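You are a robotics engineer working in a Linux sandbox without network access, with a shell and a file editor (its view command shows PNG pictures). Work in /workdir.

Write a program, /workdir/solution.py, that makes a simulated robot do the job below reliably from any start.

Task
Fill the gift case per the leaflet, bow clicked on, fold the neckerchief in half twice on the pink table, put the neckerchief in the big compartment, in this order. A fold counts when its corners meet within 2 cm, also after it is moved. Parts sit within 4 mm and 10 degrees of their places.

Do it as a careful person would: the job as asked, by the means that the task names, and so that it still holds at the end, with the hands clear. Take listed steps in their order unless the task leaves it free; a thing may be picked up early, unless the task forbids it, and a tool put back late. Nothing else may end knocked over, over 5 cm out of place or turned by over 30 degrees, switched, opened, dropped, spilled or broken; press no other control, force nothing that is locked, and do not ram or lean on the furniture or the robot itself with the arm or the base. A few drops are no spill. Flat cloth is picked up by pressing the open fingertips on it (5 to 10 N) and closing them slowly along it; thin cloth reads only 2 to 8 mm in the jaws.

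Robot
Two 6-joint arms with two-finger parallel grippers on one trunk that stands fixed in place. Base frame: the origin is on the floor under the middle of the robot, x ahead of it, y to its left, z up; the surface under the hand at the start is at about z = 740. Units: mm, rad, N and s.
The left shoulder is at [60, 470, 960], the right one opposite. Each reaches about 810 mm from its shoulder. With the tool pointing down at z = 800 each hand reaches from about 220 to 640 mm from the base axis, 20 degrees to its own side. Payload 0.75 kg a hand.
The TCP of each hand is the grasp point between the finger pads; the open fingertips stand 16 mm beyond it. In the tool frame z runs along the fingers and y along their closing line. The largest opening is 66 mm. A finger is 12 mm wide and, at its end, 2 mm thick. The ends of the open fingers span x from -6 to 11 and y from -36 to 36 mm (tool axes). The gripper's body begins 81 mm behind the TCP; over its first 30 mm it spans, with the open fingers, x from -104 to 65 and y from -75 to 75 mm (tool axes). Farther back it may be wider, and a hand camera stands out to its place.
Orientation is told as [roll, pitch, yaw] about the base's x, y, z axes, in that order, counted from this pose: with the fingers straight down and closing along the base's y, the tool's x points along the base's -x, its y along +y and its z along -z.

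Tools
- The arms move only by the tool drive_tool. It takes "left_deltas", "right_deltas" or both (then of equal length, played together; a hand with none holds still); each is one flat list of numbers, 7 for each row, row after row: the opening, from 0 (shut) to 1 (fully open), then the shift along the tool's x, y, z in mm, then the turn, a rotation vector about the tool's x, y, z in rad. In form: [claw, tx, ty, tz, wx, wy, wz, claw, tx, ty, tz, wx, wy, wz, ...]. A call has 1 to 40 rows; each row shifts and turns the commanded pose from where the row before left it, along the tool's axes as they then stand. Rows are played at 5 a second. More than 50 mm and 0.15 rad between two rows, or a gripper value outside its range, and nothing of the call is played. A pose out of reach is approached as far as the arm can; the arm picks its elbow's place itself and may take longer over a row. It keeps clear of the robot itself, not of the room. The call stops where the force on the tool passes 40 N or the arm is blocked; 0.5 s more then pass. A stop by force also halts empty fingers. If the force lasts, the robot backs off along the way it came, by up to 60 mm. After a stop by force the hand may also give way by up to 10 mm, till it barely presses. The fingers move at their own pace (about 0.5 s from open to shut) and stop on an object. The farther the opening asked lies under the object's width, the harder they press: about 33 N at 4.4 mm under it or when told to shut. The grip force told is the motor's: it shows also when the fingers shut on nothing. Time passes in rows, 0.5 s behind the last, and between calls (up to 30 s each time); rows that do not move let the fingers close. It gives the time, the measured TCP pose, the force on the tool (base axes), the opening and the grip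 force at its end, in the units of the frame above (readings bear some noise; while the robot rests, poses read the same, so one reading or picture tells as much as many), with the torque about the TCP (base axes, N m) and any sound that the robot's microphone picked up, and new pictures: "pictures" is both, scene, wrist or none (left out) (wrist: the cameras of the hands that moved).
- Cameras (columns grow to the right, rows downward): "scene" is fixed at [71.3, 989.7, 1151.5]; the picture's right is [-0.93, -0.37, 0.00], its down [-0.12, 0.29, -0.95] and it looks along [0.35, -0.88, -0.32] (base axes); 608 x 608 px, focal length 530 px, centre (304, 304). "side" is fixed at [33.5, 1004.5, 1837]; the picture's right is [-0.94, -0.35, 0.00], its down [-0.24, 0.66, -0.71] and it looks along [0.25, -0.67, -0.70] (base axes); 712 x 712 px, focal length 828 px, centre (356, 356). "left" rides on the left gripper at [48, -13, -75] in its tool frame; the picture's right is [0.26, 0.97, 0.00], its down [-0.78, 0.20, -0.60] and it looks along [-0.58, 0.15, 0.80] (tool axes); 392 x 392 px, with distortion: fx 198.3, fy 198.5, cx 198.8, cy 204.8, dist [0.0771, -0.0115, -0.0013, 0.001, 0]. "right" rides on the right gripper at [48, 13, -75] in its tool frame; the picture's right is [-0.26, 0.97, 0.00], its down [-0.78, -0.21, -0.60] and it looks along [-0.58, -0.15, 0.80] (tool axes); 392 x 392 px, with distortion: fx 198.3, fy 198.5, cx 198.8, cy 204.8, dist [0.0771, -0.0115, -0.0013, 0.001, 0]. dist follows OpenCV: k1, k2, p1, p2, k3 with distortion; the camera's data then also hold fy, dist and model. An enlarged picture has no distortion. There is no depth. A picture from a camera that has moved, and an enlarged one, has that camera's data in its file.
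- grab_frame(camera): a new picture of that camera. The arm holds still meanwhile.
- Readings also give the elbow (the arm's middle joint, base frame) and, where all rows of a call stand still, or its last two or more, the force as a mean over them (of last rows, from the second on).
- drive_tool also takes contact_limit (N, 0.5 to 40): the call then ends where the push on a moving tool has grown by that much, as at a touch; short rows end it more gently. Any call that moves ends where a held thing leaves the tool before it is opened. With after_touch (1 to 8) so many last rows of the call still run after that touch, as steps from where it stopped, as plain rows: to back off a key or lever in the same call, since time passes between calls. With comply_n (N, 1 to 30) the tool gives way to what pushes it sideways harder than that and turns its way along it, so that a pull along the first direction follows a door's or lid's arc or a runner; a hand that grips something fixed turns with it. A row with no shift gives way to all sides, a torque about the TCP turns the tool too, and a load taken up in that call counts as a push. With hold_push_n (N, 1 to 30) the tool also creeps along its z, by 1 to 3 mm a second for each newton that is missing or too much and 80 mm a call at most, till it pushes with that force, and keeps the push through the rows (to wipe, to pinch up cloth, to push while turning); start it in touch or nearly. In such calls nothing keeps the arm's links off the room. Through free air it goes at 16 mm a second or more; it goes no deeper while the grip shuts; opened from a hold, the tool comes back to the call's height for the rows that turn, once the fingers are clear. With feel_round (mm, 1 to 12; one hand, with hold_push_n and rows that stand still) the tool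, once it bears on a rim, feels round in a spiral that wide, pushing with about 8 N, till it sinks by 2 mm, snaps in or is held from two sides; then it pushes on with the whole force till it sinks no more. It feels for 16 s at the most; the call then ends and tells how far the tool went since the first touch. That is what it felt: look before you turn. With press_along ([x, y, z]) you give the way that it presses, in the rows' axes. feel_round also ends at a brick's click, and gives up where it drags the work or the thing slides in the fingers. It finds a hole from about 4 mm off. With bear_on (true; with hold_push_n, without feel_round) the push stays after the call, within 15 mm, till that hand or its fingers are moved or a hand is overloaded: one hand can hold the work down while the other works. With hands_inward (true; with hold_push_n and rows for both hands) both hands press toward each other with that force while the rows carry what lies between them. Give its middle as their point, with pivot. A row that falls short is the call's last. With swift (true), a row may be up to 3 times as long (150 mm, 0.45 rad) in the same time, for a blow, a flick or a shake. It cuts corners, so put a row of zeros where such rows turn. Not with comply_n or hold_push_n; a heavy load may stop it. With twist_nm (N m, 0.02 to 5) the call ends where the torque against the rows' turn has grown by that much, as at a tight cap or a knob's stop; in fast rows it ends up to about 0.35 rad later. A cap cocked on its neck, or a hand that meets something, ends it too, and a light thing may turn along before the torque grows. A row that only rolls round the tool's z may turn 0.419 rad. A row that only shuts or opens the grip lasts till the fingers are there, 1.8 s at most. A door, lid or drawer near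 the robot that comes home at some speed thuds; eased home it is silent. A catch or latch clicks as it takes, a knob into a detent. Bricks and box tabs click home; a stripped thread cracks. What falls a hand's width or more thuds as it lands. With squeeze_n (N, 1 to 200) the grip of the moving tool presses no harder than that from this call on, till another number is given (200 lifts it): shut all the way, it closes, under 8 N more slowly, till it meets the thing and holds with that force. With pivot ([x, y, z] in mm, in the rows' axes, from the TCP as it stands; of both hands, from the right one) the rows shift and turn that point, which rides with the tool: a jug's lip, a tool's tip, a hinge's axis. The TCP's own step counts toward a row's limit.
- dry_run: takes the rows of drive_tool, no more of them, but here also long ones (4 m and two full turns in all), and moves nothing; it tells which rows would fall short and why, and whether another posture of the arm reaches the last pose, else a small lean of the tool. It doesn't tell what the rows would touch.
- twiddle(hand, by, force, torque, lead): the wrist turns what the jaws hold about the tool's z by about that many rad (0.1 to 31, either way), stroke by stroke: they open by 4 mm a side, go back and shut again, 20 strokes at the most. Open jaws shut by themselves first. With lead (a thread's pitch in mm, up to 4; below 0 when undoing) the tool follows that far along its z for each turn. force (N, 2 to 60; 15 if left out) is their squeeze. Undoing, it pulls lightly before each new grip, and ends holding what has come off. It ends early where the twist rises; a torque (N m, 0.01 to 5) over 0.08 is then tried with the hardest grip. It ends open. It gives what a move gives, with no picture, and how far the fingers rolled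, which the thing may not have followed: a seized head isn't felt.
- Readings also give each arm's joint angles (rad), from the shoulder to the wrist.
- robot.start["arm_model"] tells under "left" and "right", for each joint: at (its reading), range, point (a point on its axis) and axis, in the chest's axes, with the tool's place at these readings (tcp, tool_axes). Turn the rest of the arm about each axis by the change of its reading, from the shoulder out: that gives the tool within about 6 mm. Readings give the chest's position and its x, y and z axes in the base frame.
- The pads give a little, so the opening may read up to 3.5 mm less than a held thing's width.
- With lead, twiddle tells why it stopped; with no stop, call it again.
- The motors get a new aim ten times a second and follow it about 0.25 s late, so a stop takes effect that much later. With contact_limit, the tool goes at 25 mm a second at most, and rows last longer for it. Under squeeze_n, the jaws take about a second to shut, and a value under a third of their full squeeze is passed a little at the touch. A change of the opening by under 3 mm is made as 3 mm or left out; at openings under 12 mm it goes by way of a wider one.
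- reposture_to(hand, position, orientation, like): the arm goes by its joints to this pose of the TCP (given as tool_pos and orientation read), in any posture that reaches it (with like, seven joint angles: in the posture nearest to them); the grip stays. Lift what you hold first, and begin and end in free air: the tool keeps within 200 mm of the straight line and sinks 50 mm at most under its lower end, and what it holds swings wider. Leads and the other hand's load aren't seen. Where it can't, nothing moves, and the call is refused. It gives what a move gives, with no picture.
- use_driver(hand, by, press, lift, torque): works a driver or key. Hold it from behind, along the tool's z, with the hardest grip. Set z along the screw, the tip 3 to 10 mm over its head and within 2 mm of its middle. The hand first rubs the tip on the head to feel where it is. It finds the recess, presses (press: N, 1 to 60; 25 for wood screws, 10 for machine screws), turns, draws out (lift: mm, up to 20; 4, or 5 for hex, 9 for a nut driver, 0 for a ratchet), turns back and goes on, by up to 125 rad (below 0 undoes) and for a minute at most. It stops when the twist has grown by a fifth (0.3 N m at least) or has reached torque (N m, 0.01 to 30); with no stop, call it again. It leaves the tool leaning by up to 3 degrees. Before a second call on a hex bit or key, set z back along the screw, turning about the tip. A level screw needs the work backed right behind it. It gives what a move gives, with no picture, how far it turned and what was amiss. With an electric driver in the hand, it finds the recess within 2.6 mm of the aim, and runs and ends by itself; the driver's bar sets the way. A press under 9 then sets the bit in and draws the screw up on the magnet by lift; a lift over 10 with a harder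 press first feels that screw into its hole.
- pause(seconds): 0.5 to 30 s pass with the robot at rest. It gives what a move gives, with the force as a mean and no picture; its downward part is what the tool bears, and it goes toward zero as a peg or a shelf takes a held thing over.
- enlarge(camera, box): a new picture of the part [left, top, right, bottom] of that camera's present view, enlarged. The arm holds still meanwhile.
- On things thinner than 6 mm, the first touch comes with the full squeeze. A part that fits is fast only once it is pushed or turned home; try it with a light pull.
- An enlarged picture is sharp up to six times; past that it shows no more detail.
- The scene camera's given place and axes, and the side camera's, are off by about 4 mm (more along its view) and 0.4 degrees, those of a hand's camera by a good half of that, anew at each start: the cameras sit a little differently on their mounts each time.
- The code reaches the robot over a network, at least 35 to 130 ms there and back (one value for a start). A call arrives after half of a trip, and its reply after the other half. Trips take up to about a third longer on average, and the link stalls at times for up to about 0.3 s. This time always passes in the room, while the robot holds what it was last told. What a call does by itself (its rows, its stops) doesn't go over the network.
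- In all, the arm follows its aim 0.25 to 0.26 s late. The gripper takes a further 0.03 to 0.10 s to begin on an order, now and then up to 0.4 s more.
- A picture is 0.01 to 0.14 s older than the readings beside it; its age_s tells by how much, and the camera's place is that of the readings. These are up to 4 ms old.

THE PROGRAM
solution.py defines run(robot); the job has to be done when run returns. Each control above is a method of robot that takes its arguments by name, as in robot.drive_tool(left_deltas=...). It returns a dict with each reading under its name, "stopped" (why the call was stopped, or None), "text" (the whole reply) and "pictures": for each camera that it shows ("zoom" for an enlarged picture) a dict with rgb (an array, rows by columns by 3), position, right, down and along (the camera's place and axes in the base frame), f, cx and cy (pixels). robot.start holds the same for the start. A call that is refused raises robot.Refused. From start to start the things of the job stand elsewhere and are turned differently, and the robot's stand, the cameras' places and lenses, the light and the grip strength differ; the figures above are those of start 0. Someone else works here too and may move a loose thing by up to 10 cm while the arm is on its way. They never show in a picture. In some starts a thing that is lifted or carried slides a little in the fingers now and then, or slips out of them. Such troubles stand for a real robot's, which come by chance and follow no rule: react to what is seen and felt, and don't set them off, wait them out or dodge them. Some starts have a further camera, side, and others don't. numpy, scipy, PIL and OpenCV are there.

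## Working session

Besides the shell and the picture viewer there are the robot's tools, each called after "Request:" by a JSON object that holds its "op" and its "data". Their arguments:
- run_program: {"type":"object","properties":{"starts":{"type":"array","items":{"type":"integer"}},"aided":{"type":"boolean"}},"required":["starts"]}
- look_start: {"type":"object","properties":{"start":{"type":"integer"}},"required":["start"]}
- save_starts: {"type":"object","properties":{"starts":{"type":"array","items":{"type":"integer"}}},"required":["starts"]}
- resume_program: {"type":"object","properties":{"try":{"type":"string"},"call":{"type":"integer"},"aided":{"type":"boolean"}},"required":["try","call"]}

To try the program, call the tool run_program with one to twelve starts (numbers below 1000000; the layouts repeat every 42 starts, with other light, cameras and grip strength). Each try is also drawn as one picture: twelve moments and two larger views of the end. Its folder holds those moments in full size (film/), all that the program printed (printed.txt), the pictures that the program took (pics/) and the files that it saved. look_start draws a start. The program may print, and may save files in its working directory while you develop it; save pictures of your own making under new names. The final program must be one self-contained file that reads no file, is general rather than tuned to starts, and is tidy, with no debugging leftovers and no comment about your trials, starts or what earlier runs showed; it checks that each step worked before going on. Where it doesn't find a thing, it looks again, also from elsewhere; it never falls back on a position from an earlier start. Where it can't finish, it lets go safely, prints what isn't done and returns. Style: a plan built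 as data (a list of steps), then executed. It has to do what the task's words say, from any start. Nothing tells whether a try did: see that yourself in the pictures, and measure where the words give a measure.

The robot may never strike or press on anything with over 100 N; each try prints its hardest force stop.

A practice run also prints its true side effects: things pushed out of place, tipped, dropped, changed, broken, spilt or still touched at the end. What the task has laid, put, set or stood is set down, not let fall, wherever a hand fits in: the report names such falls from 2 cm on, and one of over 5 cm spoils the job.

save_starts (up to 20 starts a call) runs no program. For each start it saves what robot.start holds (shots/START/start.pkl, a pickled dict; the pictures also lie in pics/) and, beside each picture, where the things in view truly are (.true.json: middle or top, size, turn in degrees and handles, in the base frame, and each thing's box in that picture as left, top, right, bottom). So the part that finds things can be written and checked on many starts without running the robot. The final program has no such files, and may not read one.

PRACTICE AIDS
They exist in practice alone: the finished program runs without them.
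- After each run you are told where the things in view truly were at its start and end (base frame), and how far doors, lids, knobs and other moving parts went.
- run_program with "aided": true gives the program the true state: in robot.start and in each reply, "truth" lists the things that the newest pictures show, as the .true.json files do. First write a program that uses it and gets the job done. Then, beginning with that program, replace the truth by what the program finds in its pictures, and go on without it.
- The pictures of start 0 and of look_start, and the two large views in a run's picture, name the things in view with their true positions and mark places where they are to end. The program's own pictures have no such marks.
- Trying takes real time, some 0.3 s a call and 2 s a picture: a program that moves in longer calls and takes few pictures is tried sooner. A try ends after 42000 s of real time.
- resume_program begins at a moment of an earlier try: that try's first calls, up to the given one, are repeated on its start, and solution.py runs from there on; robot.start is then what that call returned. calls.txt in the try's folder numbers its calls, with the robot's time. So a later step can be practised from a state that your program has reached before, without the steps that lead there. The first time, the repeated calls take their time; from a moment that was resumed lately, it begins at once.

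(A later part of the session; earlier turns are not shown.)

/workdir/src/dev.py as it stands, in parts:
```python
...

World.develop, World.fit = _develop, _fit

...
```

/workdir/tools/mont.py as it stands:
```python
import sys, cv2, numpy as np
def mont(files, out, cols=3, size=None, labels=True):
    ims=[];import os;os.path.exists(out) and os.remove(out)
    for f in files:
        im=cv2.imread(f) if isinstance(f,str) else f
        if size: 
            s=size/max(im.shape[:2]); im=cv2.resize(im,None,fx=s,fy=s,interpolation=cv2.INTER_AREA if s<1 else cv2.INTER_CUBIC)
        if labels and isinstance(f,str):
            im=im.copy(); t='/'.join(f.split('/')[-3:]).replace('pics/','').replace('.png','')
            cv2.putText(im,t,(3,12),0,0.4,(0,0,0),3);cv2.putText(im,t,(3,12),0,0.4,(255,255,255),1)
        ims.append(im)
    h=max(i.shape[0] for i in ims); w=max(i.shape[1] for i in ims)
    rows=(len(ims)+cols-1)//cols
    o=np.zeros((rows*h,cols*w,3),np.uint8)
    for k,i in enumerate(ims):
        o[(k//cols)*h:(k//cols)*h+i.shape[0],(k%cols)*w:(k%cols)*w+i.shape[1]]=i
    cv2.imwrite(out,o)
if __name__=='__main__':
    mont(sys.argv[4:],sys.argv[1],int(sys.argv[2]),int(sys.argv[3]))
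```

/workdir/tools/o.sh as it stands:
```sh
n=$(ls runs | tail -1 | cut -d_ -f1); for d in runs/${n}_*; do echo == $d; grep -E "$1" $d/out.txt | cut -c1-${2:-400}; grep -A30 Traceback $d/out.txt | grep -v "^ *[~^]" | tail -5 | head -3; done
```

```bash
cd /workdir && sh tools/o.sh 'PARAM|TEST.*0\.0|END|2land|INCASE|GAPS..[0-9]{1,2},' 90;  python3 tools/mont.py tmp/m.png 6 250 runs/051_start*/z_1*.jpg runs/051_start*/z_2*.jpg
```

```text
== runs/051_start1
96 PARAM (-5, 1, 7, 0)
170 END [[-13, 325, 6], [0, 2, 8], [-1, -5, 0], [-12, 331, 0]]
  File "solution.py", line 846, in play
    raise Trouble("the arm was stopped")
<run_path>.Trouble: the arm was stopped
== runs/051_start15
96 PARAM (-5, 1, 7, 0)
177 END [[-4, 337, 2], [5, 7, 5], [4, 1, 0], [-2, 340, 0]]
293 REL 2land [] [[3, -14, -3], [-8, -21, 7], [-4, -20, 0], [4, -18, -4]] tips 17 30
302 GAPS [10, 5, 3, 9, 10, 2] 13
302 END [[0, 3, 1], [2, -2, 10], [-1, -2, 1], [0, 0, 0]]
371 GAPS [11, 5, 3, 9, 10, 2] 18
398 GAPS [11, 4, 2, 8, 11, 3] 79
414 GAPS [11, 3, 2, 9, 10, 3] 25
414 INCASE [[-34, -57, 6], [-39, -58, 16], [-37, -59, 7], [-36, -56, 6]]
== runs/051_start19
90 PARAM (-5, 1, 7, 0)
137 TEST 1 ['r', 'l'] [1.9, 1.7] [1.7, 0.0]
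183 END [[6, 333, 1], [10, 1, 0], [2, 0, 0], [5, 341, 0]]
297 REL 2land [] [[-4, -19, -3], [-18, -6, 6], [-33, 30, 15], [0, -15, -3]] tips 2 30
306 GAPS [25, 31, 6, 30, 24, 26] 45
306 END [[-2, -1, 0], [-7, 8, 23], [21, 16, 13], [0, 5, 0]]
373 GAPS [24, 32, 6, 27, 23, 27] 42
399 GAPS [24, 28, 7, 16, 22, 23] 78
408 GAPS [24, 30, 8, 22, 21, 25] 49
408 INCASE [[-34, -43, 6], [-25, -53, 26], [-21, -70, 12], [-26, -46, 6]]
== runs/051_start20
97 PARAM (-9, 1, 12, 4)
173 END [[-7, 339, 1], [3, 7, 1], [-4, 1, 0], [-3, 340, 0]]
292 REL 2land [] [[6, -15, -2], [-5, -16, -1], [-3, -14, 0], [7, -19, -3]] tips 20 30
300 GAPS [13, 3, 4, 9, 15, 6] 14
300 END [[-2, 4, 1], [-7, 5, 13], [-3, 4, 4], [-2, 0, 0]]
369 GAPS [12, 3, 5, 8, 13, 6] 13
396 GAPS [12, 3, 5, 9, 13, 8] 79
405 GAPS [12, 3, 3, 9, 12, 5] 53
405 INCASE [[-14, -47, 6], [-13, -47, 18], [-13, -49, 9], [-17, -46, 6]]
== runs/051_start3
101 PARAM (-9, 1, 12, 4)
180 END [[-15, 331, 9], [-4, 5, 7], [7, -2, 0], [-12, 337, 0]]
305 TEST 2 ['r', 'l'] [1.8, 1.8] [1.8, 0.0]
343 REL 2land [] [[1, -18, -2], [-2, -7, 11], [-2, -17, 0], [4, -13, -3]] tips 11 24
351 GAPS [18, 9, 5, 13, 13, 10] 21
351 END [[-10, 1, 1], [4, 11, 7], [-4, -1, 8], [-6, 6, 0]]
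421 GAPS [17, 9, 5, 13, 12, 9] 19
447 GAPS [19, 11, 6, 10, 14, 9] 70
458 GAPS [21, 14, 5, 8, 16, 11] 26
458 INCASE [[-30, -42, 7], [-21, -61, 10], [-28, -56, 8], [-25, -45, 6]]
== runs/051_start7
92 PARAM (-9, 1, 12, 4)
166 END [[0, 334, 7], [3, 2, 5], [-3, -3, 0], [3, 337, 0]]
287 REL 2land [] [[8, -21, -2], [-5, -19, 2], [-3, -13, 1], [7, -21, -3]] tips 20 30
296 GAPS [23, 15, 3, 9, 24, 17] 22
296 END [[2, -1, 2], [-13, 3, 20], [-5, 6, 15], [-1, -2, 0]]
363 GAPS [22, 16, 2, 8, 23, 17] 21
388 GAPS [24, 12, 5, 13, 26, 16] 75
399 GAPS [23, 16, 5, 9, 23, 17] 29
399 INCASE [[-42, -46, 7], [-37, -38, 29], [-36, -44, 22], [-42, -41, 6]]
```

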